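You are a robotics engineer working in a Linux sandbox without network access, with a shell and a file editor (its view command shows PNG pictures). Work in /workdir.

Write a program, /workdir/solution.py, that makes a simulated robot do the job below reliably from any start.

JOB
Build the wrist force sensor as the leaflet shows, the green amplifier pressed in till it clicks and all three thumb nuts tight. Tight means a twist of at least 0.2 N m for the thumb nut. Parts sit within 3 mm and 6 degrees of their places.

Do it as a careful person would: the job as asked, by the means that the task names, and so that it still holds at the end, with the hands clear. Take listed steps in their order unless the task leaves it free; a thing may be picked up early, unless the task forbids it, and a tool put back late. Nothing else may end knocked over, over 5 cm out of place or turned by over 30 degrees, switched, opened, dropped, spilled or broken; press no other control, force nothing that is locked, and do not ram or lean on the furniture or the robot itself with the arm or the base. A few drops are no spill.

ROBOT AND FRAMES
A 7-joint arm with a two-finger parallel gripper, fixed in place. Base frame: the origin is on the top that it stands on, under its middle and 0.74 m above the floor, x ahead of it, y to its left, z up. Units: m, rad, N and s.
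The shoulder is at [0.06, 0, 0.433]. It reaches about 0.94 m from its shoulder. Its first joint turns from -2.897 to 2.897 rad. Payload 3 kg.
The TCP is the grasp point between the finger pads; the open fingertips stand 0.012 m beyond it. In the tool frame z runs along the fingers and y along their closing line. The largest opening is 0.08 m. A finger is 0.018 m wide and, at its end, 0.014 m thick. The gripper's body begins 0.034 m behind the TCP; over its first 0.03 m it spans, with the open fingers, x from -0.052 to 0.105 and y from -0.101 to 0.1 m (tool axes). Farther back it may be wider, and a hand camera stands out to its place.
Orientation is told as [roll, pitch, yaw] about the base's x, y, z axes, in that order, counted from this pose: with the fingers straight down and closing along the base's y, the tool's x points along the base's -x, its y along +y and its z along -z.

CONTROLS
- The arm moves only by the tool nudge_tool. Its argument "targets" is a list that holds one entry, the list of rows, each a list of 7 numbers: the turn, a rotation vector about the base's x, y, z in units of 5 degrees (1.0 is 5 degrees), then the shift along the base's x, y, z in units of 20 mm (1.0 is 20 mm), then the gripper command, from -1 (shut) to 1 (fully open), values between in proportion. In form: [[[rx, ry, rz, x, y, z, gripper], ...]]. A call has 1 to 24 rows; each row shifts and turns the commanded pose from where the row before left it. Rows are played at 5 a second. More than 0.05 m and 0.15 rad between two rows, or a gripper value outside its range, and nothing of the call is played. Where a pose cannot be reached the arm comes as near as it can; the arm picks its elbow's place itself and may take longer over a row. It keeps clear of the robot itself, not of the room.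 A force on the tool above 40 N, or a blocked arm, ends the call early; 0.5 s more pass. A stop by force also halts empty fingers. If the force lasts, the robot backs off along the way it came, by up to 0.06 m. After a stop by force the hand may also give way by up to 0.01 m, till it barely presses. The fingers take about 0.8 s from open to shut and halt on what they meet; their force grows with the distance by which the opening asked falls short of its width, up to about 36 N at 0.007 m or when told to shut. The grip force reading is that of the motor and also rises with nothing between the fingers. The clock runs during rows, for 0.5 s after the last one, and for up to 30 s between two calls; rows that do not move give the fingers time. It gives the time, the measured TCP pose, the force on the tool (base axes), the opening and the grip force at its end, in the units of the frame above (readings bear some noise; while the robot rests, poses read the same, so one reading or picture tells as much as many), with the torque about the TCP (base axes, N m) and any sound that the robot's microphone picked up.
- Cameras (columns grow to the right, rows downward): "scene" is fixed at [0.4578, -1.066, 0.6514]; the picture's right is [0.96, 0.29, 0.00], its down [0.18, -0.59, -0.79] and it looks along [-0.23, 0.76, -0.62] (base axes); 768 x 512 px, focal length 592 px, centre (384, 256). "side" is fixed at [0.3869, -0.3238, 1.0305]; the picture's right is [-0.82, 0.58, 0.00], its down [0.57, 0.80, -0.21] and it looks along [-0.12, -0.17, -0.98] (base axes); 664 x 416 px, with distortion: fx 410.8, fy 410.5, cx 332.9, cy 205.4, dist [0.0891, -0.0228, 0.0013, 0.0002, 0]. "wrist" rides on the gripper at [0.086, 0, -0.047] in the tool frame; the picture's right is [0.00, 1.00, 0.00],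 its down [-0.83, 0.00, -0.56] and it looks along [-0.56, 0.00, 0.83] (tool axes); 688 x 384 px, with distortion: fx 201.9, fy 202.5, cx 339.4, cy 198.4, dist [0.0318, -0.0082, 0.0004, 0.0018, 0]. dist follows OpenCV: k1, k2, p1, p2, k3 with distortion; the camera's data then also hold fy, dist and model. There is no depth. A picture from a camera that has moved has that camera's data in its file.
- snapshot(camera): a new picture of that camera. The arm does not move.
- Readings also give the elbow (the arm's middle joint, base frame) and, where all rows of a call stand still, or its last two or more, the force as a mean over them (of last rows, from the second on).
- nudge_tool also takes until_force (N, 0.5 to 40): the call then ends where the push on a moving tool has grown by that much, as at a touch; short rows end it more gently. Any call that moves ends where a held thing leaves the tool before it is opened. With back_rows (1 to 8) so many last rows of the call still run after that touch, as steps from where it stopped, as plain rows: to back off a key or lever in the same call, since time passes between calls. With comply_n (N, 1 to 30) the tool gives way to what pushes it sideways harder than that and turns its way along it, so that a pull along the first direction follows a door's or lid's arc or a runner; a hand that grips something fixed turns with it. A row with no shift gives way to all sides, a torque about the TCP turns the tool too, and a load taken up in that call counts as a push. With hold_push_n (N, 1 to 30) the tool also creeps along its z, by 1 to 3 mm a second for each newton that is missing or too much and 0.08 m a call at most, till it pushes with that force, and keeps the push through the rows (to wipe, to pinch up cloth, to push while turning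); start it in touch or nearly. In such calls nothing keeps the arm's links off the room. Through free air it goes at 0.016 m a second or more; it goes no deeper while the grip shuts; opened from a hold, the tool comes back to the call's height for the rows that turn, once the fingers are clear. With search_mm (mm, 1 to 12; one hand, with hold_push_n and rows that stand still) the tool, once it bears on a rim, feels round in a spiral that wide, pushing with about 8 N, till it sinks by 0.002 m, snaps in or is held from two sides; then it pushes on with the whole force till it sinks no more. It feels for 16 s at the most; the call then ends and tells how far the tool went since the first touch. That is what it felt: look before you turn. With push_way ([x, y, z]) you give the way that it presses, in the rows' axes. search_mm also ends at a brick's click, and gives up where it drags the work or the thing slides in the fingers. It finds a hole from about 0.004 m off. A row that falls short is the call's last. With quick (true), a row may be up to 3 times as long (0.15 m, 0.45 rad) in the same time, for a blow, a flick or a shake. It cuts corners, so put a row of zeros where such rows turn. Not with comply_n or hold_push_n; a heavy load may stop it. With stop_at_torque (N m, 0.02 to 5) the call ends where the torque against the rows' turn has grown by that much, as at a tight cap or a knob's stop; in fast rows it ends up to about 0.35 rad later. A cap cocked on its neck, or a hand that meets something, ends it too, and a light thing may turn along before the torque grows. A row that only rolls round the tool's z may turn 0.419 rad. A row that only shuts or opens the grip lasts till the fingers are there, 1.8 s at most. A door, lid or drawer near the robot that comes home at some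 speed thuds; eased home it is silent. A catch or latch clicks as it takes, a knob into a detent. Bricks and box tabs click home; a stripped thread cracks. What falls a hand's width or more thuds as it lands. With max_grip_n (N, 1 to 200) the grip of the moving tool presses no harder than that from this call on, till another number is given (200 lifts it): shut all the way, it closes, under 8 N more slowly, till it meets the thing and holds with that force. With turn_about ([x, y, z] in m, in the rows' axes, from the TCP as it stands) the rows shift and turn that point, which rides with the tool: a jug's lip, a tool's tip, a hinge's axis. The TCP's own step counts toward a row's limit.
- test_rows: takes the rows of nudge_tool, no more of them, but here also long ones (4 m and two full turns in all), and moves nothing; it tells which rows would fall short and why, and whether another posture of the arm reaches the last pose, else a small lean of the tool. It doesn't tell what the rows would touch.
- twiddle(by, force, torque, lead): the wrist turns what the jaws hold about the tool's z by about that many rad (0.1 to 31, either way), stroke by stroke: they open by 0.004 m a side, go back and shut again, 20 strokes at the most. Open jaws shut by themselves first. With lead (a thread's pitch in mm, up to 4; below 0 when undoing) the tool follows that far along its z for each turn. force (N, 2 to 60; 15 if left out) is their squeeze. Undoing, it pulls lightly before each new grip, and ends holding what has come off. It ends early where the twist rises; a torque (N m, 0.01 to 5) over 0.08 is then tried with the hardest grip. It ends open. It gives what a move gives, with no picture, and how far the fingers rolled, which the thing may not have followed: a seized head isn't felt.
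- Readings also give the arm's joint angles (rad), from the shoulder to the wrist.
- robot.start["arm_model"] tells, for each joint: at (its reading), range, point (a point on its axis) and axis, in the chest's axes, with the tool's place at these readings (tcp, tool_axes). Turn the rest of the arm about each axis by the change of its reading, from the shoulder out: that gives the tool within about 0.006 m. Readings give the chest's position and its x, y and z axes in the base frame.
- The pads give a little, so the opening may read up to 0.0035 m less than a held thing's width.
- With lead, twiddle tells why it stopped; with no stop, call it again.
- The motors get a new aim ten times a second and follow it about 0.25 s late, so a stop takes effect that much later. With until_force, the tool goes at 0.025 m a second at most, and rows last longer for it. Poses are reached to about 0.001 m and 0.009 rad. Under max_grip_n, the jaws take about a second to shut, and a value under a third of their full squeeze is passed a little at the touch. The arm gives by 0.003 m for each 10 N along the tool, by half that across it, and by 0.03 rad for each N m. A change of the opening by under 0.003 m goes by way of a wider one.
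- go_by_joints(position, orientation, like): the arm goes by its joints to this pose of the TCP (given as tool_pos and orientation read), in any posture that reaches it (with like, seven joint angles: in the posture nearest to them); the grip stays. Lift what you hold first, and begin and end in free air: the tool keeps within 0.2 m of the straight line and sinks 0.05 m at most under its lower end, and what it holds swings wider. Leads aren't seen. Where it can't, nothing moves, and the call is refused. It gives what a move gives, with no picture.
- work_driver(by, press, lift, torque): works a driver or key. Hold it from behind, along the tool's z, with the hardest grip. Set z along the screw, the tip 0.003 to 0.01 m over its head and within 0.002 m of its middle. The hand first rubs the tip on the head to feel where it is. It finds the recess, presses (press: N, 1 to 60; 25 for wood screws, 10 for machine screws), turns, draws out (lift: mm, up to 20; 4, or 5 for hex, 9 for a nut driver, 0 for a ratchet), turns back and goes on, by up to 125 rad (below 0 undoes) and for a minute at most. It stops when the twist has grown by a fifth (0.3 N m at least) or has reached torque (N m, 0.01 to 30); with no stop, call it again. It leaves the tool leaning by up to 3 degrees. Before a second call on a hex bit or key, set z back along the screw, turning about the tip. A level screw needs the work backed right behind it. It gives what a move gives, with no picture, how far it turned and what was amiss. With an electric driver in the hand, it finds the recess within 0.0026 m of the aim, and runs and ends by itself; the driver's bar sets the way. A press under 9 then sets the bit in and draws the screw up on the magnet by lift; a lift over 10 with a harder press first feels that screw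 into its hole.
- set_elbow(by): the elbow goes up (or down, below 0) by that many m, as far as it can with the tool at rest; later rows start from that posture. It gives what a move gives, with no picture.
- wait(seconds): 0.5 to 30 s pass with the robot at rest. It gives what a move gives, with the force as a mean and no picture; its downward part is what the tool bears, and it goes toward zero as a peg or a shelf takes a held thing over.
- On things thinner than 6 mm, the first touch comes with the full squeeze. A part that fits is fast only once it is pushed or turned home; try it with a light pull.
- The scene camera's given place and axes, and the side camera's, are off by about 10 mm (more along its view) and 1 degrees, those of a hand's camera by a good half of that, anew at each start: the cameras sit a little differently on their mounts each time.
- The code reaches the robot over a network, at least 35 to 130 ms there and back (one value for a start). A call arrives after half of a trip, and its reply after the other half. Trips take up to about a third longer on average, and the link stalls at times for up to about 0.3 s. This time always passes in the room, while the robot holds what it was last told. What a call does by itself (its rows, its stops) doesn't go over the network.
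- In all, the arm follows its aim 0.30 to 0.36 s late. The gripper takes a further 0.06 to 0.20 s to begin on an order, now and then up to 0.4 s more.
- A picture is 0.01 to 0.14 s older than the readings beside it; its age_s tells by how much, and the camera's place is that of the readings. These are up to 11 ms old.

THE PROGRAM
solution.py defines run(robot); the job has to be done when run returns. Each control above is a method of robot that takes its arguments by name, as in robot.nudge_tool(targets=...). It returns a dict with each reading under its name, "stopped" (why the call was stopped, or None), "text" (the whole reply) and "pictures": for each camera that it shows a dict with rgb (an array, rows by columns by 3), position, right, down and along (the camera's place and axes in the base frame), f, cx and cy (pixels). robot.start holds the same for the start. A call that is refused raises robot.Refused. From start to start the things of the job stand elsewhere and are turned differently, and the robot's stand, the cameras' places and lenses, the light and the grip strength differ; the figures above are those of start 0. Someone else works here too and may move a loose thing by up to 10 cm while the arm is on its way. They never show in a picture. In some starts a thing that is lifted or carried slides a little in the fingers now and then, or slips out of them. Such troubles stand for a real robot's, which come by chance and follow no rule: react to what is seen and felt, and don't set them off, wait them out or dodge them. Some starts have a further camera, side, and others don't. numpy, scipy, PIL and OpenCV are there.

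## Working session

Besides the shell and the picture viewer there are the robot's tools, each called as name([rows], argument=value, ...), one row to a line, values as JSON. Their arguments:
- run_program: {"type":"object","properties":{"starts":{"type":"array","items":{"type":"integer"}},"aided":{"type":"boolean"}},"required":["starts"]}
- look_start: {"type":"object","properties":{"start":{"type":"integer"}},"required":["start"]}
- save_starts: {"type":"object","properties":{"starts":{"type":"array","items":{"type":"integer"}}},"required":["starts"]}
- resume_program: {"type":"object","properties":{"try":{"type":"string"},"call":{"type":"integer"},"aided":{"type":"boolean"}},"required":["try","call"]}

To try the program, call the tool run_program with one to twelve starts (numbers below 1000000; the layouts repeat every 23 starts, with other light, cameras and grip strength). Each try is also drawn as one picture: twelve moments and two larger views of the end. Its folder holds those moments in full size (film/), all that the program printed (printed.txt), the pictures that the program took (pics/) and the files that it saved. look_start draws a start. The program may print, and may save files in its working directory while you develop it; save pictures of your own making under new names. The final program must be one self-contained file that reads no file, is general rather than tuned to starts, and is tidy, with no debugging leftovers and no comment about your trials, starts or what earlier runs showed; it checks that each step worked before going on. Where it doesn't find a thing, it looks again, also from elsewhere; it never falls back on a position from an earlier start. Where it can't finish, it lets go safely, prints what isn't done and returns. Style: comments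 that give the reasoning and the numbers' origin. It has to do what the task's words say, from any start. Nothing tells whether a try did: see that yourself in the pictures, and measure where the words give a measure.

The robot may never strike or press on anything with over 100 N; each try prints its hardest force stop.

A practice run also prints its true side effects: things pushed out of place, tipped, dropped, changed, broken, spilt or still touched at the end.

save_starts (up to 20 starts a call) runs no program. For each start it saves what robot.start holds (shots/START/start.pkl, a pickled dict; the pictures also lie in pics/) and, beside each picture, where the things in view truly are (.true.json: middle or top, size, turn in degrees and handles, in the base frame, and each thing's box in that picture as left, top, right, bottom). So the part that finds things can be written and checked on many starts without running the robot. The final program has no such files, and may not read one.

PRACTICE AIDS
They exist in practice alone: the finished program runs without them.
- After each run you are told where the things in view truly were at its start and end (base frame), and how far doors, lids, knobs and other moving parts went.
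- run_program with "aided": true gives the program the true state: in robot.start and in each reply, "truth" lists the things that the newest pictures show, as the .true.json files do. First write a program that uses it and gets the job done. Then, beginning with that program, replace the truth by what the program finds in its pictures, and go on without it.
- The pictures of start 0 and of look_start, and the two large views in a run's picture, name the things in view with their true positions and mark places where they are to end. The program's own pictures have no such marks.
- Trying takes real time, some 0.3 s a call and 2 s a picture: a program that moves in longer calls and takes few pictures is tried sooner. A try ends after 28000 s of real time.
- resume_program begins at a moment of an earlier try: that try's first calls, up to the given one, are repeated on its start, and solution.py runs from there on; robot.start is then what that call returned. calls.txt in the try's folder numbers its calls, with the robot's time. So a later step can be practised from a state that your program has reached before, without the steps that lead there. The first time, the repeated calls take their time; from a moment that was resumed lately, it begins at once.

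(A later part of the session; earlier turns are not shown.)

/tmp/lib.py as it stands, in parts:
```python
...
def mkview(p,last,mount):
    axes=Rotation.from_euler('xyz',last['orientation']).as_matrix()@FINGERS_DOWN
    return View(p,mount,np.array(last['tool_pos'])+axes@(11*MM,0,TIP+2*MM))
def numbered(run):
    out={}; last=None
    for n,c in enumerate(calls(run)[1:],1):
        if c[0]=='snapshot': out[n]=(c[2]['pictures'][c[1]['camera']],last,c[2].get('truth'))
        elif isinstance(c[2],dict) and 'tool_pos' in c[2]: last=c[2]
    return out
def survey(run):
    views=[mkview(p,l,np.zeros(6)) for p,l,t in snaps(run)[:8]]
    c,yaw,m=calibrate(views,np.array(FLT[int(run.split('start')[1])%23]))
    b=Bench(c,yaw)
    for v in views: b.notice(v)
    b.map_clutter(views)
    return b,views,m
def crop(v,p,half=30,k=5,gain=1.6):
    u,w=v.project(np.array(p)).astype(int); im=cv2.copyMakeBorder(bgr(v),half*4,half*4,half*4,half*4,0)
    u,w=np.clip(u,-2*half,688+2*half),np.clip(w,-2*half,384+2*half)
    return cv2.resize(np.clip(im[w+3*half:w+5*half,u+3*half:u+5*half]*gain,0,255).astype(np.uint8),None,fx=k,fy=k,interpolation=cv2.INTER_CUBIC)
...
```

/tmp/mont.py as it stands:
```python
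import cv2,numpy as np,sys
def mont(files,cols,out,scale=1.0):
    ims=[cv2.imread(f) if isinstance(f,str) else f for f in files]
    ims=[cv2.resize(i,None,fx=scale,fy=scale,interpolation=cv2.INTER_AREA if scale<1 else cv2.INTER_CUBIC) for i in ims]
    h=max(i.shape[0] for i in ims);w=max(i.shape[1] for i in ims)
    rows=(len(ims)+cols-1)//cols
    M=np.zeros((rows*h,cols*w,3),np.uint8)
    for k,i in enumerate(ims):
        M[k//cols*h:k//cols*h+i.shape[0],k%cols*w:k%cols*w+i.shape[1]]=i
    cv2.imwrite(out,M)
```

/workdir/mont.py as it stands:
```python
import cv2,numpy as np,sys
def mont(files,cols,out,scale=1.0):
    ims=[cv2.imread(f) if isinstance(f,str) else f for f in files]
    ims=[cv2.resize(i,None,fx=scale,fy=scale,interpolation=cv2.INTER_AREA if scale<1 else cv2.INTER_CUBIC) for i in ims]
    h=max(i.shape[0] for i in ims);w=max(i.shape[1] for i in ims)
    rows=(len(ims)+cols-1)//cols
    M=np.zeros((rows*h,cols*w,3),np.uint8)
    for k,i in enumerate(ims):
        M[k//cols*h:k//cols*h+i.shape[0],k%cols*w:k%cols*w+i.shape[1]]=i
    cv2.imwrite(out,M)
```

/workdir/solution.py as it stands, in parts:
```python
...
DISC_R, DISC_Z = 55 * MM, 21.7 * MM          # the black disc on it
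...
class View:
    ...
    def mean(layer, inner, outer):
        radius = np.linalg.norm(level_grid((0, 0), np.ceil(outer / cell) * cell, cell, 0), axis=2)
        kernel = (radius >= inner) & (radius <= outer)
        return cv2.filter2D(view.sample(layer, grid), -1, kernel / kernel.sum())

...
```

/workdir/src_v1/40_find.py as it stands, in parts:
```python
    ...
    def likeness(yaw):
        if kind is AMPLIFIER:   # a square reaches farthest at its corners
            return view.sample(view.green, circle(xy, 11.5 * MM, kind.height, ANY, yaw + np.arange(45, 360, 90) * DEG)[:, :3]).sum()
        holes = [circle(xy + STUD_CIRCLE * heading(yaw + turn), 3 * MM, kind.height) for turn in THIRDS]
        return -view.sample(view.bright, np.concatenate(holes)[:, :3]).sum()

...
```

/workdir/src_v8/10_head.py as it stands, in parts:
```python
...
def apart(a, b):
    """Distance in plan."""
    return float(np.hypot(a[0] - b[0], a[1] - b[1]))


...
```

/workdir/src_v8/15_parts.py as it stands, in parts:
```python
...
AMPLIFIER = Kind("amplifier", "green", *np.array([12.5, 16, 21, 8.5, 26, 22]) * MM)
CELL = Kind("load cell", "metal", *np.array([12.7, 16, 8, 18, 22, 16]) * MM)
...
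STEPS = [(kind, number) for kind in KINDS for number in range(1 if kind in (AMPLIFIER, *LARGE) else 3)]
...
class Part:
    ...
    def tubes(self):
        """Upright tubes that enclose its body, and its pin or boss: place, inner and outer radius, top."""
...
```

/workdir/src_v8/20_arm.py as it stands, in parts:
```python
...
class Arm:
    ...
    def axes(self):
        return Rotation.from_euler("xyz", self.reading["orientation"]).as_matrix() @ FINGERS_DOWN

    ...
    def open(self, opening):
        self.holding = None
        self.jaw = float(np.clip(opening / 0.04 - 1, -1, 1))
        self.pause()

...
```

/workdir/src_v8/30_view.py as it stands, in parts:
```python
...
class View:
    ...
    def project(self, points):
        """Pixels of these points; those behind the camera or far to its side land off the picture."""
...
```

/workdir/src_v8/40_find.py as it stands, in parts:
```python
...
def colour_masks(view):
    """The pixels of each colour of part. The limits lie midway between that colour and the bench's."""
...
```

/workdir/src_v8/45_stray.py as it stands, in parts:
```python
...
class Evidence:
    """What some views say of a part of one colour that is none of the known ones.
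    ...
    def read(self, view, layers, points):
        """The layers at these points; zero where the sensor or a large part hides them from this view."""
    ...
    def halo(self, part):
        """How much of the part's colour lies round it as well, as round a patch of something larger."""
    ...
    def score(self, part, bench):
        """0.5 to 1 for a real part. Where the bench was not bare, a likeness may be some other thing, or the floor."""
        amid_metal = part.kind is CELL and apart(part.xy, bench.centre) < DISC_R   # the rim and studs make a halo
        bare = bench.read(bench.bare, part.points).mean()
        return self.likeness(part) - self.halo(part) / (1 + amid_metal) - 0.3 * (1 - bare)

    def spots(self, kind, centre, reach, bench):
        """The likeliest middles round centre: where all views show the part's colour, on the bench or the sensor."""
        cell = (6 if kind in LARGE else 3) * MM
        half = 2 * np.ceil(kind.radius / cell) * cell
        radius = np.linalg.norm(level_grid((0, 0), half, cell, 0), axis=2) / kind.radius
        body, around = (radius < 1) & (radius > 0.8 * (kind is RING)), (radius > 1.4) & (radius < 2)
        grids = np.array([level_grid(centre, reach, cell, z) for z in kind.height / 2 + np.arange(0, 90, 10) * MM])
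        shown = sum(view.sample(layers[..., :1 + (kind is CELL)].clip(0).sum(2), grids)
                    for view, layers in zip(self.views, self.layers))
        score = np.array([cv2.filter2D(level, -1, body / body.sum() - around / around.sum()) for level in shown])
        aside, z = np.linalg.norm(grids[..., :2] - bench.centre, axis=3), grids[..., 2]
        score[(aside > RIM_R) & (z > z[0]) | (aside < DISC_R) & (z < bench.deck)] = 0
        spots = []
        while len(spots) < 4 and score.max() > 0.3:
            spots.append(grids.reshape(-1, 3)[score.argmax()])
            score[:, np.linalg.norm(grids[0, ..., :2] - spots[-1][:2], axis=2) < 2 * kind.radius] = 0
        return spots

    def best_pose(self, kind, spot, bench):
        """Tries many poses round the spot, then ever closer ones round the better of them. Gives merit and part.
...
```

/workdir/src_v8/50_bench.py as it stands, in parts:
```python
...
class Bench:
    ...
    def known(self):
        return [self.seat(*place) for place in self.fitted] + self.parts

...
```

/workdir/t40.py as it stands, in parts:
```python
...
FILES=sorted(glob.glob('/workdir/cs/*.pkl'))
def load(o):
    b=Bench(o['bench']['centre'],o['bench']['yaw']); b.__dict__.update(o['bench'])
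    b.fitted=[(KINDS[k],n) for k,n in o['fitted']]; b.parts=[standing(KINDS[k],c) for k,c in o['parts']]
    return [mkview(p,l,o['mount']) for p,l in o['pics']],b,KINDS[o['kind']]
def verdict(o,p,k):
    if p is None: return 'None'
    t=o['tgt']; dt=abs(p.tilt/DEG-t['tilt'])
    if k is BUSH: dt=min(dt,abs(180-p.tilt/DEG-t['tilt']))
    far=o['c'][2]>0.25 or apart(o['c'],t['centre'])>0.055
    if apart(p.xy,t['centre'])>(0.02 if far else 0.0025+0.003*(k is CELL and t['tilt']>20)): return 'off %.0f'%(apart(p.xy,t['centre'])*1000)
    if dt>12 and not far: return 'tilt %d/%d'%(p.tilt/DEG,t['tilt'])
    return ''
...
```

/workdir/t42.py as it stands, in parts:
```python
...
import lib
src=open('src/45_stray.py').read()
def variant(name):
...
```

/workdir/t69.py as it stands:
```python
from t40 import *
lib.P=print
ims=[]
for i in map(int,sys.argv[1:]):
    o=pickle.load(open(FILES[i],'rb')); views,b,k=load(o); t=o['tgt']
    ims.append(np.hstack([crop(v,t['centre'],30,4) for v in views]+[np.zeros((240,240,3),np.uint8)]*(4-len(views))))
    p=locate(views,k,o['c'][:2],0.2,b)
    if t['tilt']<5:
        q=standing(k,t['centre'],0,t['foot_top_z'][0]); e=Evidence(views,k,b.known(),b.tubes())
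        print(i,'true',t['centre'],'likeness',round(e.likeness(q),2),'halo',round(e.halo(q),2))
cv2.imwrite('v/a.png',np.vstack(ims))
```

```bash
cd /workdir && sh final.sh; grep '^RES' runs/034_start2/out.txt | tail -42 | cut -c1-260
```

```text
1922 lines []
RES ---- step load cell 2 rake
RES plan load cell [274.5 109.5   8. ] 0 [30.  0.] 0.018 1.4 [ 0.3  0.3  0.4  2.7  2.4 -0.2 -2.3]
RES grip load cell 7.1 8.0 13.1
RES way (22, [74, 67, 67, 67, 67, 67, 67, 67, 67, 67, 67, 67, 67, 67, 67, 67, 67, 67, 67, 67, 67, 67])
RES DROPPED load cell [430. 256.  67.] 264.3
RES recentre 4 [-0.05  0.03 -1.05] 0.84 0.84
RES locate load cell [('cell', [428.7, 253.6, 28.8], 90, 0.69), ('cell', [405.6, 287.4, 24.9], 4, -0.41), ('cell', [423.2, 293.8, 19.6], 20, -0.35)]
RES truth [0.426, 0.249, 0.028] tilt 90 yaw -31.0 found [0.4287 0.2536 0.0288] 90
RES inject force rake True
RES plan load cell [428.7 253.6  28.8] 90 [59.  0.] 0 0.0 [ 0.6  0.4  0.   2.5  0.   0.2 -0.4]
RES rake [-0.1  0.4 -3.1] [-0.43 -0.25  1.86]
RES raked [44. 25.  0.] [ 43.4  25.  -12.3] [-0.4 -0.4 -0.5] None
RES recentre 4 [-0.07  0.18 -0.98] 0.84 0.84
RES locate load cell [('cell', [429.2, 255.4, 29.5], 90, 0.7), ('cell', [414.0, 286.4, 24.3], 1, -0.34)]
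RES truth [0.426, 0.251, 0.028] tilt 90 yaw -33.0 found [0.4292 0.2554 0.0295] 90
RES inject force rake True
RES plan load cell [429.2 255.4  29.5] 90 [31.  0.] 0 0.0 [0.6 0.4 0.  2.5 0.  0.2 0.1]
RES rake [ 0.1  0.2 -4. ] [-0.45 -0.39  2.13]
RES raked [42. 26.  0.] [ 42.5  25.6 -13.9] [-0.6 -0.5 -1. ] None
RES recentre 4 [-0.11  0.21 -0.91] 0.82 0.81
RES locate load cell [('cell', [428.9, 253.9, 29.4], 90, 0.68), ('cell', [416.9, 284.2, 24.1], 0, -0.34), ('cell', [399.2, 288.8, 24.3], 2, -0.41)]
RES truth [0.426, 0.25, 0.029] tilt 90 yaw -32.0 found [0.4289 0.2539 0.0294] 90
RES inject force rake True
RES plan load cell [428.9 253.9  29.4] 90 [120.   0.] 0 0.0 [ 0.6  0.4  0.   2.5  0.   0.2 -1.5]
RES rake [ 0.7  0.4 -3.5] [-0.53 -0.39  2.12]
RES raked [44. 25.  0.] [ 9.8  7.4 -1.8] [ 0.  -0.5 -0.6] stopped in row 7: the force on the tool changed by as much as was asked; the commanded pose now lies on the row's line, as far along as the tool got
RES recentre 4 [ 0.17  0.18 -0.97] 0.81 0.81
RES locate load cell [('cell', [428.9, 253.9, 28.8], 89, 0.33), ('cell', [404.0, 296.6, 21.6], 16, -0.51), ('cell', [368.6, 274.5, 26.7], 12, -0.42)]
RES locate load cell [('cell', [429.3, 254.0, 31.4], 90, 0.57), ('cell', [398.4, 289.8, 24.0], 0, -0.26), ('cell', [354.1, 260.8, 25.3], 4, 0.08), ('cell', [458.8, -51.5, 14.4], 125, 0.2)]
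RES locate load cell [('cell', [428.8, 253.9, 28.8], 89, 0.34), ('cell', [404.9, 296.2, 21.9], 15, -0.48), ('cell', [363.0, 262.8, 29.6], 14, -0.12)]
RES locate load cell [('cell', [429.0, 254.0, 31.1], 91, 0.61), ('cell', [410.2, 289.6, 24.0], 0, -0.22), ('cell', [396.5, 290.8, 24.1], 1, -0.36), ('cell', [299.6, 538.4, 15.6], 140, -0.54)]
RES locate load cell [('cell', [428.9, 253.9, 28.8], 91, 0.33), ('cell', [403.8, 296.6, 21.8], 15, -0.49), ('cell', [361.5, 259.4, 29.8], 6, 0.11)]
RES locate load cell [('cell', [428.0, 256.2, 32.8], 91, 0.49), ('cell', [407.4, 268.9, 53.0], 50, 0.1), ('cell', [404.7, 298.1, 23.1], 8, -0.18)]
RES locate load cell [('cell', [429.0, 254.0, 28.6], 90, 0.31), ('cell', [435.5, 280.4, 24.2], 179, -0.5), ('cell', [368.5, 272.4, 24.7], 2, -0.43)]
RES locate load cell [('cell', [433.5, 257.9, 30.8], 5, 0.51), ('cell', [683.4, 218.6, 12.9], 27, 0.02), ('cell', [499.8, -60.7, 8.5], 2, -0.19), ('cell', [446.3, 232.0, 28.9], 16, 0.37)]
RES locate load cell [('cell', [428.8, 254.0, 28.8], 89, 0.32), ('cell', [405.2, 294.1, 24.5], 178, -0.61), ('cell', [364.4, 267.8, 26.1], 10, -0.28)]
RES locate load cell [('cell', [428.6, 253.9, 31.0], 91, 0.6), ('cell', [410.7, 289.5, 24.0], 0, -0.22), ('cell', [393.0, 290.3, 24.0], 0, -0.36), ('cell', [301.7, 537.7, 15.6], 140, -0.58)]
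RES locate load cell [('cell', [428.9, 253.9, 28.7], 90, 0.33), ('cell', [405.9, 294.3, 24.8], 176, -0.62), ('cell', [364.9, 262.5, 30.3], 9, -0.03)]
RES locate load cell [('cell', [428.1, 256.2, 32.9], 91, 0.46), ('cell', [407.3, 268.5, 53.1], 51, 0.08), ('cell', [405.3, 297.5, 21.8], 12, -0.15)]
RES locate load cell [('cell', [428.9, 253.8, 28.7], 90, 0.33), ('cell', [366.7, 270.0, 25.0], 5, -0.43)]
RES locate load cell [('cell', [431.1, 258.0, 33.3], 0, 0.44), ('cell', [499.6, -60.0, 8.2], 1, -0.19), ('cell', [683.3, 218.6, 12.7], 26, -0.03), ('cell', [443.4, 233.3, 38.1], 20, 0.33)]
RES locate load cell [('cell', [429.0, 254.0, 28.7], 90, 0.33), ('cell', [404.5, 296.5, 21.5], 15, -0.44), ('cell', [366.3, 268.8, 25.3], 6, -0.41)]
```

```bash
cd /workdir && sed -n 30,60p lib.py; cat > t73.py <<'E'
from lib import *
run='034_start2'
b,m=survey(run)[:2]
N=numbered(run); keys=sorted(N)
print([(k,np.round(N[k][1]['tool_pos'],2).tolist()) for k in keys[-70:-44]])
E
python t73.py | tail -3
```

```text
    c,yaw,m=calibrate(views,np.array(FLT[int(run.split('start')[1])%23]))
    b=Bench(c,yaw)
    for v in views: b.notice(v)
    b.map_clutter(views)
    return b,views,m
def crop(v,p,half=30,k=5,gain=1.6):
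    u,w=v.project(np.array(p)).astype(int); im=cv2.copyMakeBorder(bgr(v),half*4,half*4,half*4,half*4,0)
    u,w=np.clip(u,-2*half,688+2*half),np.clip(w,-2*half,384+2*half)
    return cv2.resize(np.clip(im[w+3*half:w+5*half,u+3*half:u+5*half]*gain,0,255).astype(np.uint8),None,fx=k,fy=k,interpolation=cv2.INTER_CUBIC)
def pics(run):
    """views of an unaided run, by picture number"""
    out={}
    for f in sorted(glob.glob(f'/workdir/runs/{run}/pics/*_wrist.json'),key=lambda f:int(f.split('/')[-1].split('_')[0]))[1:]:
        out[int(f.split('/')[-1].split('_')[0])]=f
    return out
def pview(f,mount=np.zeros(6)):
    d=json.load(open(f)); d['rgb']=cv2.imread(f[:-5]+'.png')[:,:,::-1]
    C=np.transpose([d['right'],d['down'],d['along']]); Ct=np.transpose([[0,1,0],[-0.83,0,-0.56],[-0.56,0,0.83]])
    axes=Rotation.from_matrix(C@np.linalg.inv(Ct)).as_matrix(); tcp=np.array(d['position'])-axes@(0.086,0,-0.047)
    v=View(d,mount,tcp+axes@(11*MM,0,TIP+2*MM)); v.tcp=tcp; v.tool=axes; return v
def psurvey(run):
    F=pics(run); views=[pview(f) for f in list(F.values())[:8]]
    c,yaw,m=calibrate(views,np.array(FLT[int(run.split('start')[1])%23]))
    b=Bench(c,yaw)
    for v in views: b.notice(v)
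    for v in views: b.forget_gone(v)
    b.map_clutter(views)
    return b,F,m
[(232, [0.43, 0.26, 0.14]), (235, [0.42, 0.2, 0.14]), (238, [0.36, 0.21, 0.14]), (241, [0.37, 0.27, 0.13]), (245, [0.45, 0.22, 0.14]), (248, [0.46, 0.28, 0.14]), (251, [0.41, 0.29, 0.15]), (254, [0.4, 0.23, 0.14]), (264, [0.42, 0.2, 0.13]), (267, [0.43, 0.26, 0.14]), (270, [0.37, 0.27, 0.14]), (273, [0.36, 0.21, 0.13]), (277, [0.46, 0.28, 0.14]), (280, [0.45, 0.22, 0.14]), (283, [0.4, 0.23, 0.14]), (286, [0.41, 0.29, 0.14]), (290, [0.47, 0.19, 0.31]), (293, [0.36, 0.21, 0.31]), (296, [0.38, 0.32, 0.31]), (299, [0.49, 0.3, 0.31]), (303, [0.46, 0.28, 0.15]), (306, [0.45, 0.22, 0.15]), (309, [0.4, 0.23, 0.14]), (312, [0.41, 0.29, 0.14]), (316, [0.44, 0.17, 0.31]), (319, [0.35, 0.2, 0.31])]
```

```bash
cd /workdir && cat > t73.py <<'E'
from lib import *
run='034_start2'
b,_,m=survey(run)
N=numbered(run); keys=sorted(N)
b.fitted=STEPS[:3]; b.parts=[p for p in b.parts if p.kind not in (CELL,AMPLIFIER)]
ims=[]
for ks in ((245,248,251,254),(277,280,283,286)):
    views=[mkview(N[k][0],N[k][1],m) for k in ks]
    e=Evidence(views,CELL,b.known(),b.tubes())
    sp=e.spots(CELL,np.array([.429,.254]),0.2,b)[0]
    _,p=e.best_pose(CELL,sp,b)
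    print(p.middle,p.axes[:,2],e.likeness(p),e.halo(p),e.score(p,b))
    ims.append(np.hstack([crop(v,p.middle,36,4) for v in views]))
    row=[]
    for v,L in zip(views,e.layers):
        u,w=v.project(p.middle)
        im=np.dstack([L[...,0]*100+128,L[...,0]*100+128,np.maximum(L[...,0]*100+128,L[...,1]*127)]).astype(np.uint8)
        row.append(cv2.resize(cv2.getRectSubPix(im,(72,72),(float(int(u)),float(int(w)))),None,fx=4,fy=4,interpolation=cv2.INTER_NEAREST))
    ims.append(np.hstack(row))
cv2.imwrite('v/a.png',np.vstack(ims))
E
python t73.py | tail -3; grep -n "def colour_masks" -A16 src/40_find.py
```

```text
[0.42915006 0.25384267 0.02964537] [-0.54579117 -0.83725324 -0.0334517 ] 0.7129805376106586 0.07674632 0.67460734
[0.42908216 0.25383426 0.02872587] [-0.49798497 -0.86717936  0.00330531] 0.44257335879862836 0.22623698 0.32945487
21:def colour_masks(view):
22-    """The pixels of each colour of part. The limits lie midway between that colour and the bench's."""
23-    black = (view.bright < -1.0) & (view.green < 0.05) | (view.bright < -0.5) & (view.green < -0.06)
24-    return {"green": (view.green > 0.17) & (view.warm < 0.1),
25-            "metal": (view.green < -0.07) & ((view.bright > -0.5) | (view.warm > 0.3)),
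26-            "yellow": (view.warm > 0.6) & (view.green > -0.15),
27-            "blue": view.warm < -0.5,
28-            "black": black & (abs(view.warm) < 0.25)}
29-
30-
31-def match_blob(view, mask, blob, kind):
32-    """The part of this kind whose silhouette the blob is, or None."""
33-    rings = [(kind.radius, 0), (kind.radius, kind.height)]
34-    if kind is CELL:   # its foot is lost in the shade, and its pin stands out
35-        rings = [(kind.radius, 7 * MM), rings[1], (2.5 * MM, PIN_Z)]
36-    pixel = centroid(blob)
37-    xy = seen = view.ground(pixel, kind.height / 2)
```

View /workdir/v/a.png

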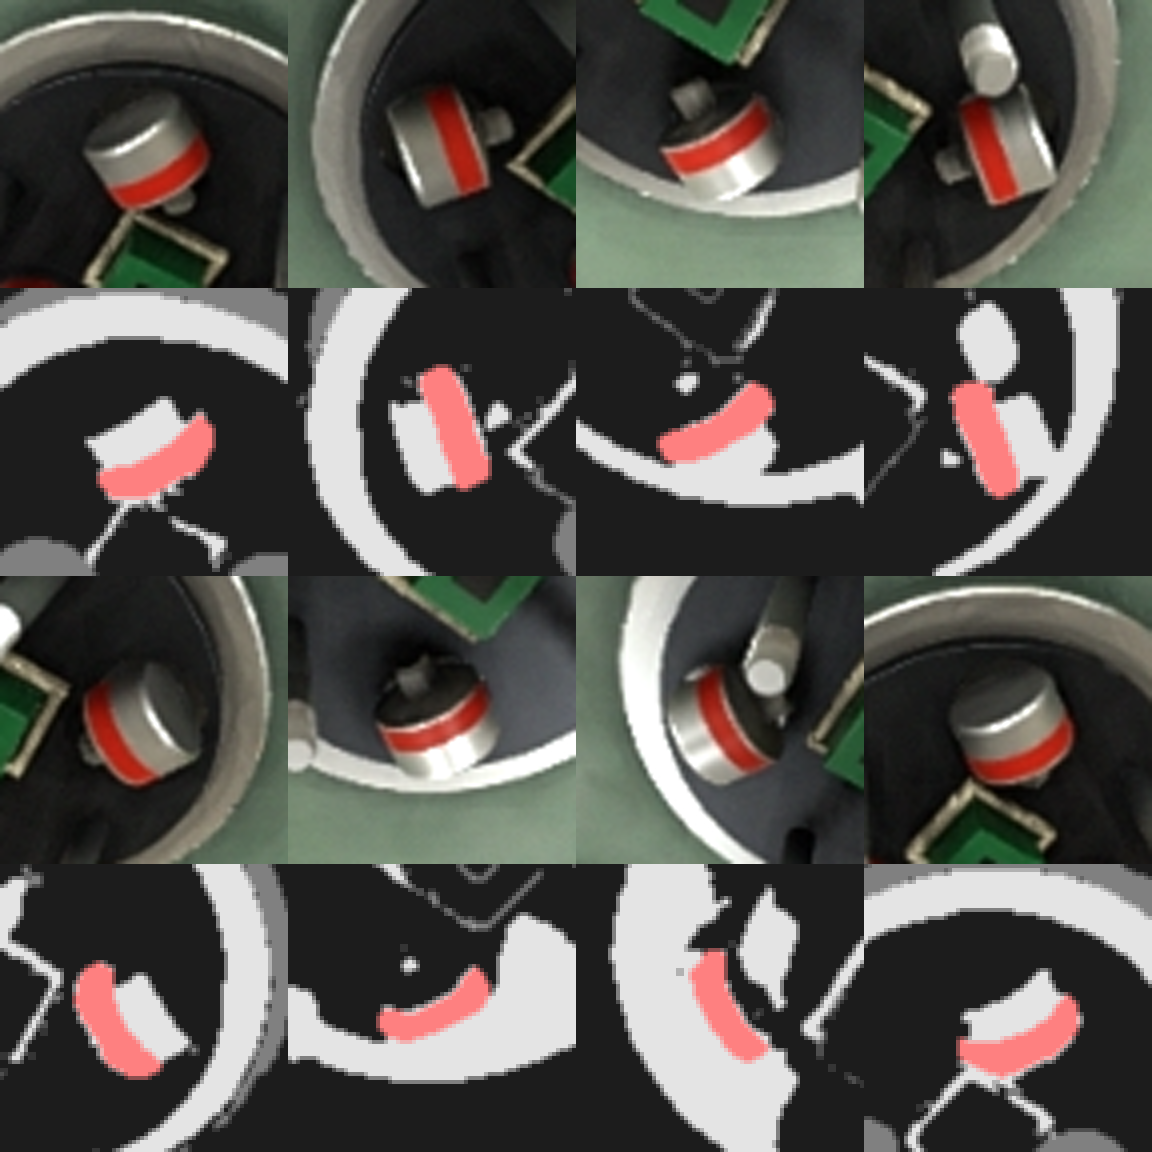

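```bash
cd /workdir && grep -l "cs/" t*.py; cat $(grep -l "cs/" t*.py | grep -v t40 | head -1)
```

```text
t16.py
t3.py
t4.py
t40.py
t5.py
t68.py
from lib import *
import json
NAMES={'amplifier module':AMPLIFIER,'load cell':CELL,'load cap':CAP,'housing ring':RING,'tool plate':PLATE,'preload bush':BUSH,'thumb nut':NUT}
class R:
    def __init__(s,i): s.start=start(i)
def truth(i):
    out=[]
    for f in glob.glob(f'shots/{i}/pics/*.true.json'):
        T=json.load(open(f)); T=T['things'] if isinstance(T,dict) else T
        for t in T:
            if not any(o['name']==t['name'] and apart(o['centre'],t['centre'])<0.003 for o in out): out.append(t)
    return out
def setq(a,q,w):
    p,ax,*_=a.kinematics.forward(q); a.aim,a.aim_axes=p,ax
    a.reading={'tool_pos':p,'orientation':Rotation.from_matrix(ax@FINGERS_DOWN).as_euler('xyz'),'joint angles':q,'gripper_width':w}
for i in map(int,sys.argv[1:]):
    a=Arm(R(i)); T=truth(i); fl=[t for t in T if 'flange' in t['name']]
    b=Bench(np.array(fl[0]['centre'][:2] if fl else FLT[i]),np.radians(fl[0]['yaw']-90) if fl else 0); b.clutter=np.zeros_like(b.heights); b.bare=(b.distance(b.centre)<0.25).astype(np.uint8)
    b.parts=[standing(NAMES[t['name']],t['centre'],np.radians(t['yaw']-90)) for t in T if t['name'] in NAMES]
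    print('layout',i,len(b.parts)); K=a.kinematics; K.open_side=polar(b.centre)[1]
    for kind,n in STEPS:
        seat=b.seat(kind,n); ps=sorted([p for p in b.parts if p.kind is kind],key=lambda p:apart(p.xy,b.centre))
        if not ps: b.fitted.append((kind,n)); continue
        t=time.time(); part=ps[0]; g=plan_grasp(b,a,part,seat.yaw); t1=time.time()-t; b.parts.remove(part)
        if g is None: print('  NO GRASP',kind.name,part.xy); b.fitted.append((kind,n)); continue
        ro=rolled(g.joints); q=K.chain([(over(g.hover,g.joints),g.axes),(g.hover,g.axes),(g.tcp,g.axes),(point(g.tcp,TRAVEL_Z) if ro else g.tcp+0.036*UP,g.axes)],g.joints)
        if q is None: print('  NO LIFT',kind.name); b.fitted.append((kind,n)); continue
        held=part.moved(-g.axes.T@g.tcp,g.axes.T)
        if ro: q=K.unrolled(q)
        if q is None: print('  NO UNROLL',kind.name); b.fitted.append((kind,n)); continue
        setq(a,q,kind.width); t=time.time()
        if g.lean: goals=[(p.tcp,p.axes) for p in islice(resting_places(b,a,held),6)]
        else: goals=[(seat.middle-attitude(y)@held.middle,attitude(y)) for y in sorted(hand_yaws(seat,held),key=lambda y:abs(wrap(y-yaw_and_lean(a.aim_axes)[0])))]
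        for k,(tcp,ax) in enumerate(goals):
            way=low_way(b,a,held,tcp,ax)
            if way: break
        feet=way and [round(((p+x@held.middle)[2]-kind.height/2)*1000) for p,x in way]
        print('  ',kind.name[-4:],'r %.3f'%polar(part.xy)[0],'lean',round(g.lean/DEG),'R' if ro else ' ','cost %.1f'%g.cost,'t %.1f %.1f'%(t1,time.time()-t),k,len(way) if way else 'NO WAY',feet and feet[::2])
        b.fitted.append((kind,n))
```

```bash
cd /workdir && cat t68.py; cat dev.py | head -70
```

```text
# builds a regression set from the close looks that ended in a 'RES truth' line or missed
from lib import *
import lib,re
lib.P=lambda *a:None
NAMES={'amplifier module':AMPLIFIER,'load cell':CELL,'load cap':CAP,'housing ring':RING,'tool plate':PLATE,'preload bush':BUSH,'thumb nut':NUT}
import os; os.makedirs('cs',exist_ok=True)
for run in sys.argv[1:]:
    N=numbered(run); b,_,m=survey(run); sn=[]
    for l in open(f'runs/{run}/out.txt'):
        if 'snap wrist' in l: sn.append(int(l.split()[0][1:]))
        elif l.startswith('RES fitted'):
            k=[k for k in KINDS if k.name in l][0]; b.fitted.append((k,int(l.split()[-2]))); sn=[]
        elif l.startswith('RES recentre'): sn=[]
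        elif l.startswith('RES locate'):
            k=[k for k in KINDS if l.startswith('RES locate '+k.name)][0]
            ks=[x for x in sn[-4:] if x in N]; sn=[]
            if len(ks)<3: continue
            c=np.mean([N[x][1]['tool_pos'] for x in ks],axis=0); T={}
            for x in ks:
                t=N[x][2]; t=t['things'] if isinstance(t,dict) else t
                for u in t or []:
                    if u['name'] in NAMES: T[(u['name'],round(u['centre'][0]/0.008),round(u['centre'][1]/0.008))]=u
            T=list(T.values())
            fit_=lambda t:any(kk is NAMES[t['name']] and np.linalg.norm(b.seat(kk,n).middle-t['centre'])<0.007 for kk,n in b.fitted)
            T=[t for t in T if not fit_(t)]
            mine=[t for t in T if NAMES[t['name']] is k]
            if not mine: continue
            tgt=min(mine,key=lambda t:apart(t['centre'],c)-0.1*(t['tilt']>10))
            if apart(tgt['centre'],c)>0.19: continue
            o=dict(run=run,n=ks[0],kind=KINDS.index(k),c=c,tgt=tgt,mount=m,pics=[N[x][:2] for x in ks],fitted=[(KINDS.index(kk),n) for kk,n in b.fitted],
              parts=[(KINDS.index(NAMES[t['name']]),t['centre']) for t in T if t is not tgt and t['foot_top_z'][0]<0.002 and apart(t['centre'],tgt['centre'])>0.01],
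              bench={kk:v for kk,v in b.__dict__.items() if kk not in('parts','fitted','failed')})
            o['pics']=[(p,{x:l[x] for x in('tool_pos','orientation')}) for p,l in o['pics']]
            pickle.dump(o,open(f'cs/{run}_{ks[0]:04d}.pkl','wb'))


# ---- DEV
import pickle as _pk, time as _time
_T0 = _time.time()
_OUT = open('out.txt', 'w')
def P(*x): print(*x, file=_OUT, flush=True)
_STD = ('time','tool_pos','orientation','ft_force','torque','gripper_width','finger_force','joint angles','elbow','chest position','chest axes',"joints allow a turn about the tool's z of",'stops so far','mean force')
class _Rec:
    def __init__(s, robot): s._r = robot; s.start = robot.start; s.Refused = robot.Refused; s.log = []; s.f = open('calls.pkl', 'wb'); _pk.dump(robot.start, s.f); s.n = 0
    def __getattr__(s, name):
        fn = getattr(s._r, name)
        def call(**kw):
            s.n += 1
            try: r = fn(**kw)
            except s.Refused as e:
                P(' #%d' % s.n, name, 'REFUSED', e); _pk.dump((name, kw, e.args), s.f); raise
            _pk.dump((name, kw, r), s.f); s.f.flush()
            if name == 'snapshot': s.last_snap = r
            if r.get('time', 0) > CAPTIME: raise RuntimeError('dev time cap')
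            if 'tool_pos' in r:
                ex = [l for l in r['text'].split('\n') if l.split(':')[0] not in _STD and 'changed by as much' not in l]
                P(' #%d' % s.n, name[:5], r['time'], '(%d)' % (_time.time() - _T0), np.round(np.array(r['tool_pos']) * 1000, 1).tolist(), np.round(np.degrees(r['orientation']), 1).tolist(), 'F', r.get('mean force', r['ft_force']), 'w', round(r['gripper_width'] * 1000, 1), 'q', np.round(r['joint angles'], 1).tolist(), 'STOP' if r['stopped'] else '', *ex)
            elif name != 'snapshot': P(' #%d' % s.n, name, r['text'])
            else: P(' #%d' % s.n, 'snap', kw['camera'])
            return r
        return call

NAMES={'amplifier module':AMPLIFIER,'load cell':CELL,'load cap':CAP,'housing ring':RING,'tool plate':PLATE,'preload bush':BUSH,'thumb nut':NUT}
def things(r):
    T=r.get('truth') or []
    return T['things'] if isinstance(T,dict) else T
def truth_of(B, part):
    c=[t for t in things(B.robot.last_snap) if NAMES.get(t['name']) is part.kind]
    if c:
        t=min(c,key=lambda t:np.linalg.norm(np.array(t['centre'])-part.middle)); P('RES truth',t['centre'],'tilt',t['tilt'],'yaw',t['yaw'],'found',np.round(part.middle,4),round(part.tilt/DEG))
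def nut_yaws(B):
    T=things(B.arm.reading); out=[]
    for n in range(3):
        c=[t['yaw'] for t in T if t['name']=='thumb nut' and apart(t['centre'],B.bench.seat(NUT,n).xy)<0.015]
        out.append(c[0] if c else None)
    return out,[(t['centre'][:2],t['yaw']) for t in T if t['name']=='sensor flange']
def twist_check(B):
    if (NUT,2) not in B.bench.fitted or not TWISTCHECK: return
    a=B.arm
    for n in range(3):
        seat=B.bench.seat(NUT,n); ax=attitude(polar(seat.xy)[1]+1); tcp=point(seat.xy,NUT_HOME+NUT.grip+TIP); up=point(tcp,TRAVEL_Z)
        a.open(0.034); B.travel(up,ax,a.kinematics.posture((up,tcp),ax)); a.move(tcp,step=0.005,until_force=TOUCH); a.grip(FIRM); out=[]
        for _ in range(12):
            a.roll(0.02,0.02); out.append(a.reading['torque'][2])
            if abs(a.reading['torque'][2])>0.36: break
        P('RES static twist',n,out); a.open(0.034); a.rise(TRAVEL_Z)
TWISTCHECK=False
CAPTIME=3300
```

```bash
cd /workdir && (OMP_NUM_THREADS=1 python t68.py 034_start2 034_start9 & OMP_NUM_THREADS=1 python t68.py 034_start4 034_start18; wait); ls cs | wc -l; cat > t74.py <<'E'
from t40 import *
if sys.argv[1]=='new':
    old=lib.surfaces
    def surfaces(view,kind):
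        plain, marked = colour_masks(view)[kind.colour], view.bright < -0.3
        red = (view.warm > 0.3) & (view.green < -0.25)
        return np.select([red | view.bench & marked, plain, marked], [0, 1, 0], -1), 4 * red - 2
    lib.surfaces=surfaces
R=[]
for i,f in enumerate(FILES):
    o=pickle.load(open(f,'rb'))
    if o['kind']!=1: continue
    views,b,k=load(o); e=Evidence(views,k,b.known(),b.tubes())
    ps=[e.best_pose(k,s,b)[1] for s in e.spots(k,o['c'][:2],0.2 if o['c'][2]<0.25 else 0.33,b)]
    good=[(round(float(e.score(p,b)),2),verdict(o,p,k)) for p in ps if apart(p.xy,o['tgt']['centre'])<0.012]
    bad=[round(float(e.score(p,b)),2) for p in ps if apart(p.xy,o['tgt']['centre'])>=0.012]
    print(i,'far' if o['c'][2]>0.25 else '   ',o['tgt']['tilt'],good,max(bad,default=-1),flush=True)
E
(OMP_NUM_THREADS=1 python t74.py old > c0.txt & OMP_NUM_THREADS=1 python t74.py new > c1.txt; wait); paste c0.txt c1.txt
```

```text
280
3     0 [(0.64, '')] -0.24	3     0 [(0.72, '')] 0.2
4     0 [(0.72, '')] -0.16	4     0 [(0.82, '')] 0.18
5     0 [(0.67, '')] -0.29	5     0 [(0.76, '')] 0.05
11     0 [(0.45, '')] 0.06	11     0 [(0.51, '')] 0.27
12     0 [(0.58, 'off 4')] -0.23	12     0 [(0.65, '')] 0.12
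41     42 [(0.79, ''), (0.69, 'off 7')] -0.18	41     42 [(0.84, ''), (0.86, '')] 0.15
42     22 [(0.66, '')] -0.22	42     22 [(0.77, '')] 0.16
43     0 [(0.65, '')] -0.16	43     0 [(0.76, '')] 0.14
47     42 [(0.83, ''), (0.78, '')] -0.31	47     42 [(0.87, ''), (0.58, 'off 10')] 0.09
48     43 [(0.78, '')] -0.21	48     43 [(0.85, '')] 0.03
49     44 [(0.85, '')] -0.31	49     44 [(0.9, '')] 0.15
50     41 [(0.77, '')] -0.32	50     41 [(0.83, '')] 0.03
51     39 [(0.85, ''), (0.85, '')] -0.27	51     39 [(0.88, ''), (0.87, '')] 0.08
52     39 [(0.85, '')] -0.29	52     39 [(0.89, '')] 0.11
53     39 [(0.78, '')] -0.3	53     39 [(0.83, '')] 0.12
54     38 [(0.85, '')] -0.29	54     38 [(0.87, '')] 0.12
55     38 [(0.86, '')] -0.27	55     38 [(0.88, '')] 0.12
56     37 [(0.87, ''), (0.79, '')] -0.29	56     37 [(0.89, ''), (0.89, '')] 0.12
57     32 [(0.72, '')] -0.23	57     32 [(0.8, '')] 0.03
58     32 [(0.71, '')] -0.2	58     32 [(0.8, '')] 0.14
59     0 [(0.87, '')] -0.14	59     0 [(0.89, '')] 0.13
60     0 [(0.84, '')] 0.19	60     0 [(0.87, '')] 0.29
126     0 [(0.5, '')] -0.24	126     0 [(0.62, '')] 0.21
127 far 0 [(0.56, '')] -0.17	127 far 0 [(0.63, '')] 0.25
128     0 [(0.53, '')] -0.24	128     0 [(0.74, 'tilt 157/0'), (0.49, 'off 12')] 0.22
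129     0 [(0.65, '')] -0.18	129     0 [(0.76, '')] 0.18
130     0 [(0.61, '')] -0.24	130     0 [(0.71, '')] 0.03
136     0 [(0.84, '')] -0.21	136     0 [(0.86, '')] 0.07
137     0 [(0.82, '')] -0.23	137     0 [(0.85, '')] -0.01
138     0 [(0.66, '')] -0.16	138     0 [(0.74, '')] 0.12
139     0 [(0.58, '')] -0.17	139     0 [(0.66, '')] 0.15
140 far 0 [(0.74, '')] -0.12	140 far 0 [(0.74, '')] 0.24
141     0 [(0.57, '')] -0.16	141     0 [(0.68, '')] 0.03
142 far 0 [(0.71, '')] 0.22	142 far 0 [(0.65, '')] 0.28
143     0 [(0.57, '')] -0.16	143     0 [(0.66, '')] 0.11
144 far 0 [(0.4, ''), (0.3, '')] 0.16	144 far 0 [(0.47, ''), (0.51, '')] 0.34
145     0 [(0.68, '')] -0.24	145     0 [(0.81, '')] 0.17
146     137 [(0.92, '')] -0.26	146     137 [(0.92, '')] 0.15
147     137 [(0.85, '')] 0.23	147     137 [(0.87, '')] 0.26
148     90 [(0.73, '')] 0.03	148     90 [(0.75, '')] 0.03
149     0 [(0.84, '')] -0.01	149     0 [(0.87, '')] -0.03
150     0 [(0.63, ''), (0.33, 'off 11')] -0.06	150     0 [(0.71, ''), (0.63, 'off 6'), (0.08, 'off 12')] -0.06
177     0 [(0.82, '')] -0.03	177     0 [(0.84, '')] 0.23
217     0 [(0.55, '')] -0.22	217     0 [(0.66, '')] 0.22
218     0 [(0.69, '')] -0.16	218     0 [(0.79, '')] 0.17
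219     90 [(0.69, ''), (-0.05, 'off 9')] -0.34	219     90 [(0.89, ''), (0.57, 'off 10')] 0.06
220     90 [(0.7, ''), (0.0, 'off 9')] -0.16	220     90 [(0.9, ''), (0.84, 'off 6'), (0.06, 'off 8')] 0.06
221     90 [(0.68, ''), (0.67, '')] -0.34	221     90 [(0.89, ''), (0.9, '')] 0.05
222     90 [(0.33, '')] 0.02	222     90 [(0.65, ''), (0.47, 'off 10')] 0.01
223 far 90 [(0.57, '')] 0.23	223 far 90 [(0.76, '')] 0.22
224     90 [(0.34, '')] -0.0	224     90 [(0.66, '')] 0.21
225 far 90 [(0.61, '')] -0.24	225 far 90 [(0.78, '')] 0.15
226     90 [(0.33, ''), (0.3, 'off 7')] -0.2	226     90 [(0.65, ''), (0.16, 'off 11')] 0.11
227     90 [(0.32, ''), (0.32, '')] -0.33	227     90 [(0.64, ''), (0.32, 'off 9')] 0.16
228 far 90 [(0.46, '')] 0.32	228 far 90 [(0.53, '')] 0.49
229     90 [(0.33, ''), (0.33, 'off 6')] 0.14	229     90 [(0.64, ''), (0.62, 'off 6')] 0.01
230 far 90 [(0.61, '')] -0.22	230 far 90 [(0.78, '')] 0.15
231     90 [(0.33, ''), (-0.14, 'off 11')] 0.02	231     90 [(0.63, ''), (0.49, 'off 10')] 0.14
232     90 [(0.33, ''), (0.03, 'off 11')] -0.07	232     90 [(0.66, ''), (0.65, '')] -0.01
233 far 90 [(0.43, '')] 0.27	233 far 90 [(0.49, '')] 0.51
234     90 [(0.33, '')] 0.07	234     90 [(0.65, '')] 0.22
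235     0 [(0.55, '')] -0.09	235     0 [(0.57, '')] 0.17
236     90 [(0.61, 'off 6')] 0.1	236     90 [(0.66, 'off 6')] 0.11
237     0 [(0.8, '')] 0.5	237     0 [(0.82, '')] 0.5
238     137 [(0.95, '')] -0.28	238     137 [(0.97, '')] 0.12
239     90 [(0.97, '')] 0.41	239     90 [(0.99, '')] 0.5
240     0 [(0.85, '')] 0.4	240     0 [(0.87, '')] 0.6
256     0 [(0.65, '')] 0.05	256     0 [(0.75, '')] 0.11
257     0 [(0.58, '')] -0.2	257     0 [(0.66, '')] 0.03
258     90 [(0.93, '')] -0.17	258     90 [(0.95, '')] 0.03
259     90 [(0.73, '')] -0.16	259     90 [(0.77, '')] 0.16
260     90 [(0.79, '')] -0.14	260     90 [(0.83, '')] -0.14
261     0 [(0.84, '')] 0.01	261     0 [(0.87, '')] -0.05
262     0 [(0.64, '')] 0.26	262     0 [(0.71, ''), (0.58, 'off 10')] 0.07
```

```bash
cd /workdir && python - <<'E'
s=open('src/45_stray.py').read()
old=s[s.index("        amid_metal = "):s.index("    def spots(")]
new='''        score, halo = self.likeness(part) - 0.3 * (1 - bench.read(bench.bare, part.points).mean()), self.halo(part)
        if part.kind is CELL and apart(part.xy, bench.centre) < DISC_R:
            return score + 0.15 - halo / 2   # there it mirrors the black disc, and the rim and the studs make a halo
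        return score - halo

'''
s=s.replace(old,new); open('src/45_stray.py','w').write(s)
E
python t69.py 222 126 | cut -c1-250; sh final.sh; cp solution.py final_v2.py; rm -rf src_v9; cp -r src src_v9
```

```text
RES locate load cell [('cell', [429.0, 253.9, 28.8], 89, 0.48), ('cell', [373.4, 266.1, 34.1], 16, -0.03), ('cell', [438.0, 197.7, 25.5], 2, -0.44)]
RES locate load cell [('cell', [363.2, 254.7, 24.5], 1, 0.65), ('cell', [414.1, 299.7, 15.3], 4, -0.46), ('cell', [395.5, 194.6, 25.2], 1, -0.09), ('cell', [391.2, 297.3, 22.2], 11, -0.44)]
126 true [0.362, 0.254, 0.029] likeness 0.63 halo 0.34
1923 lines []
```

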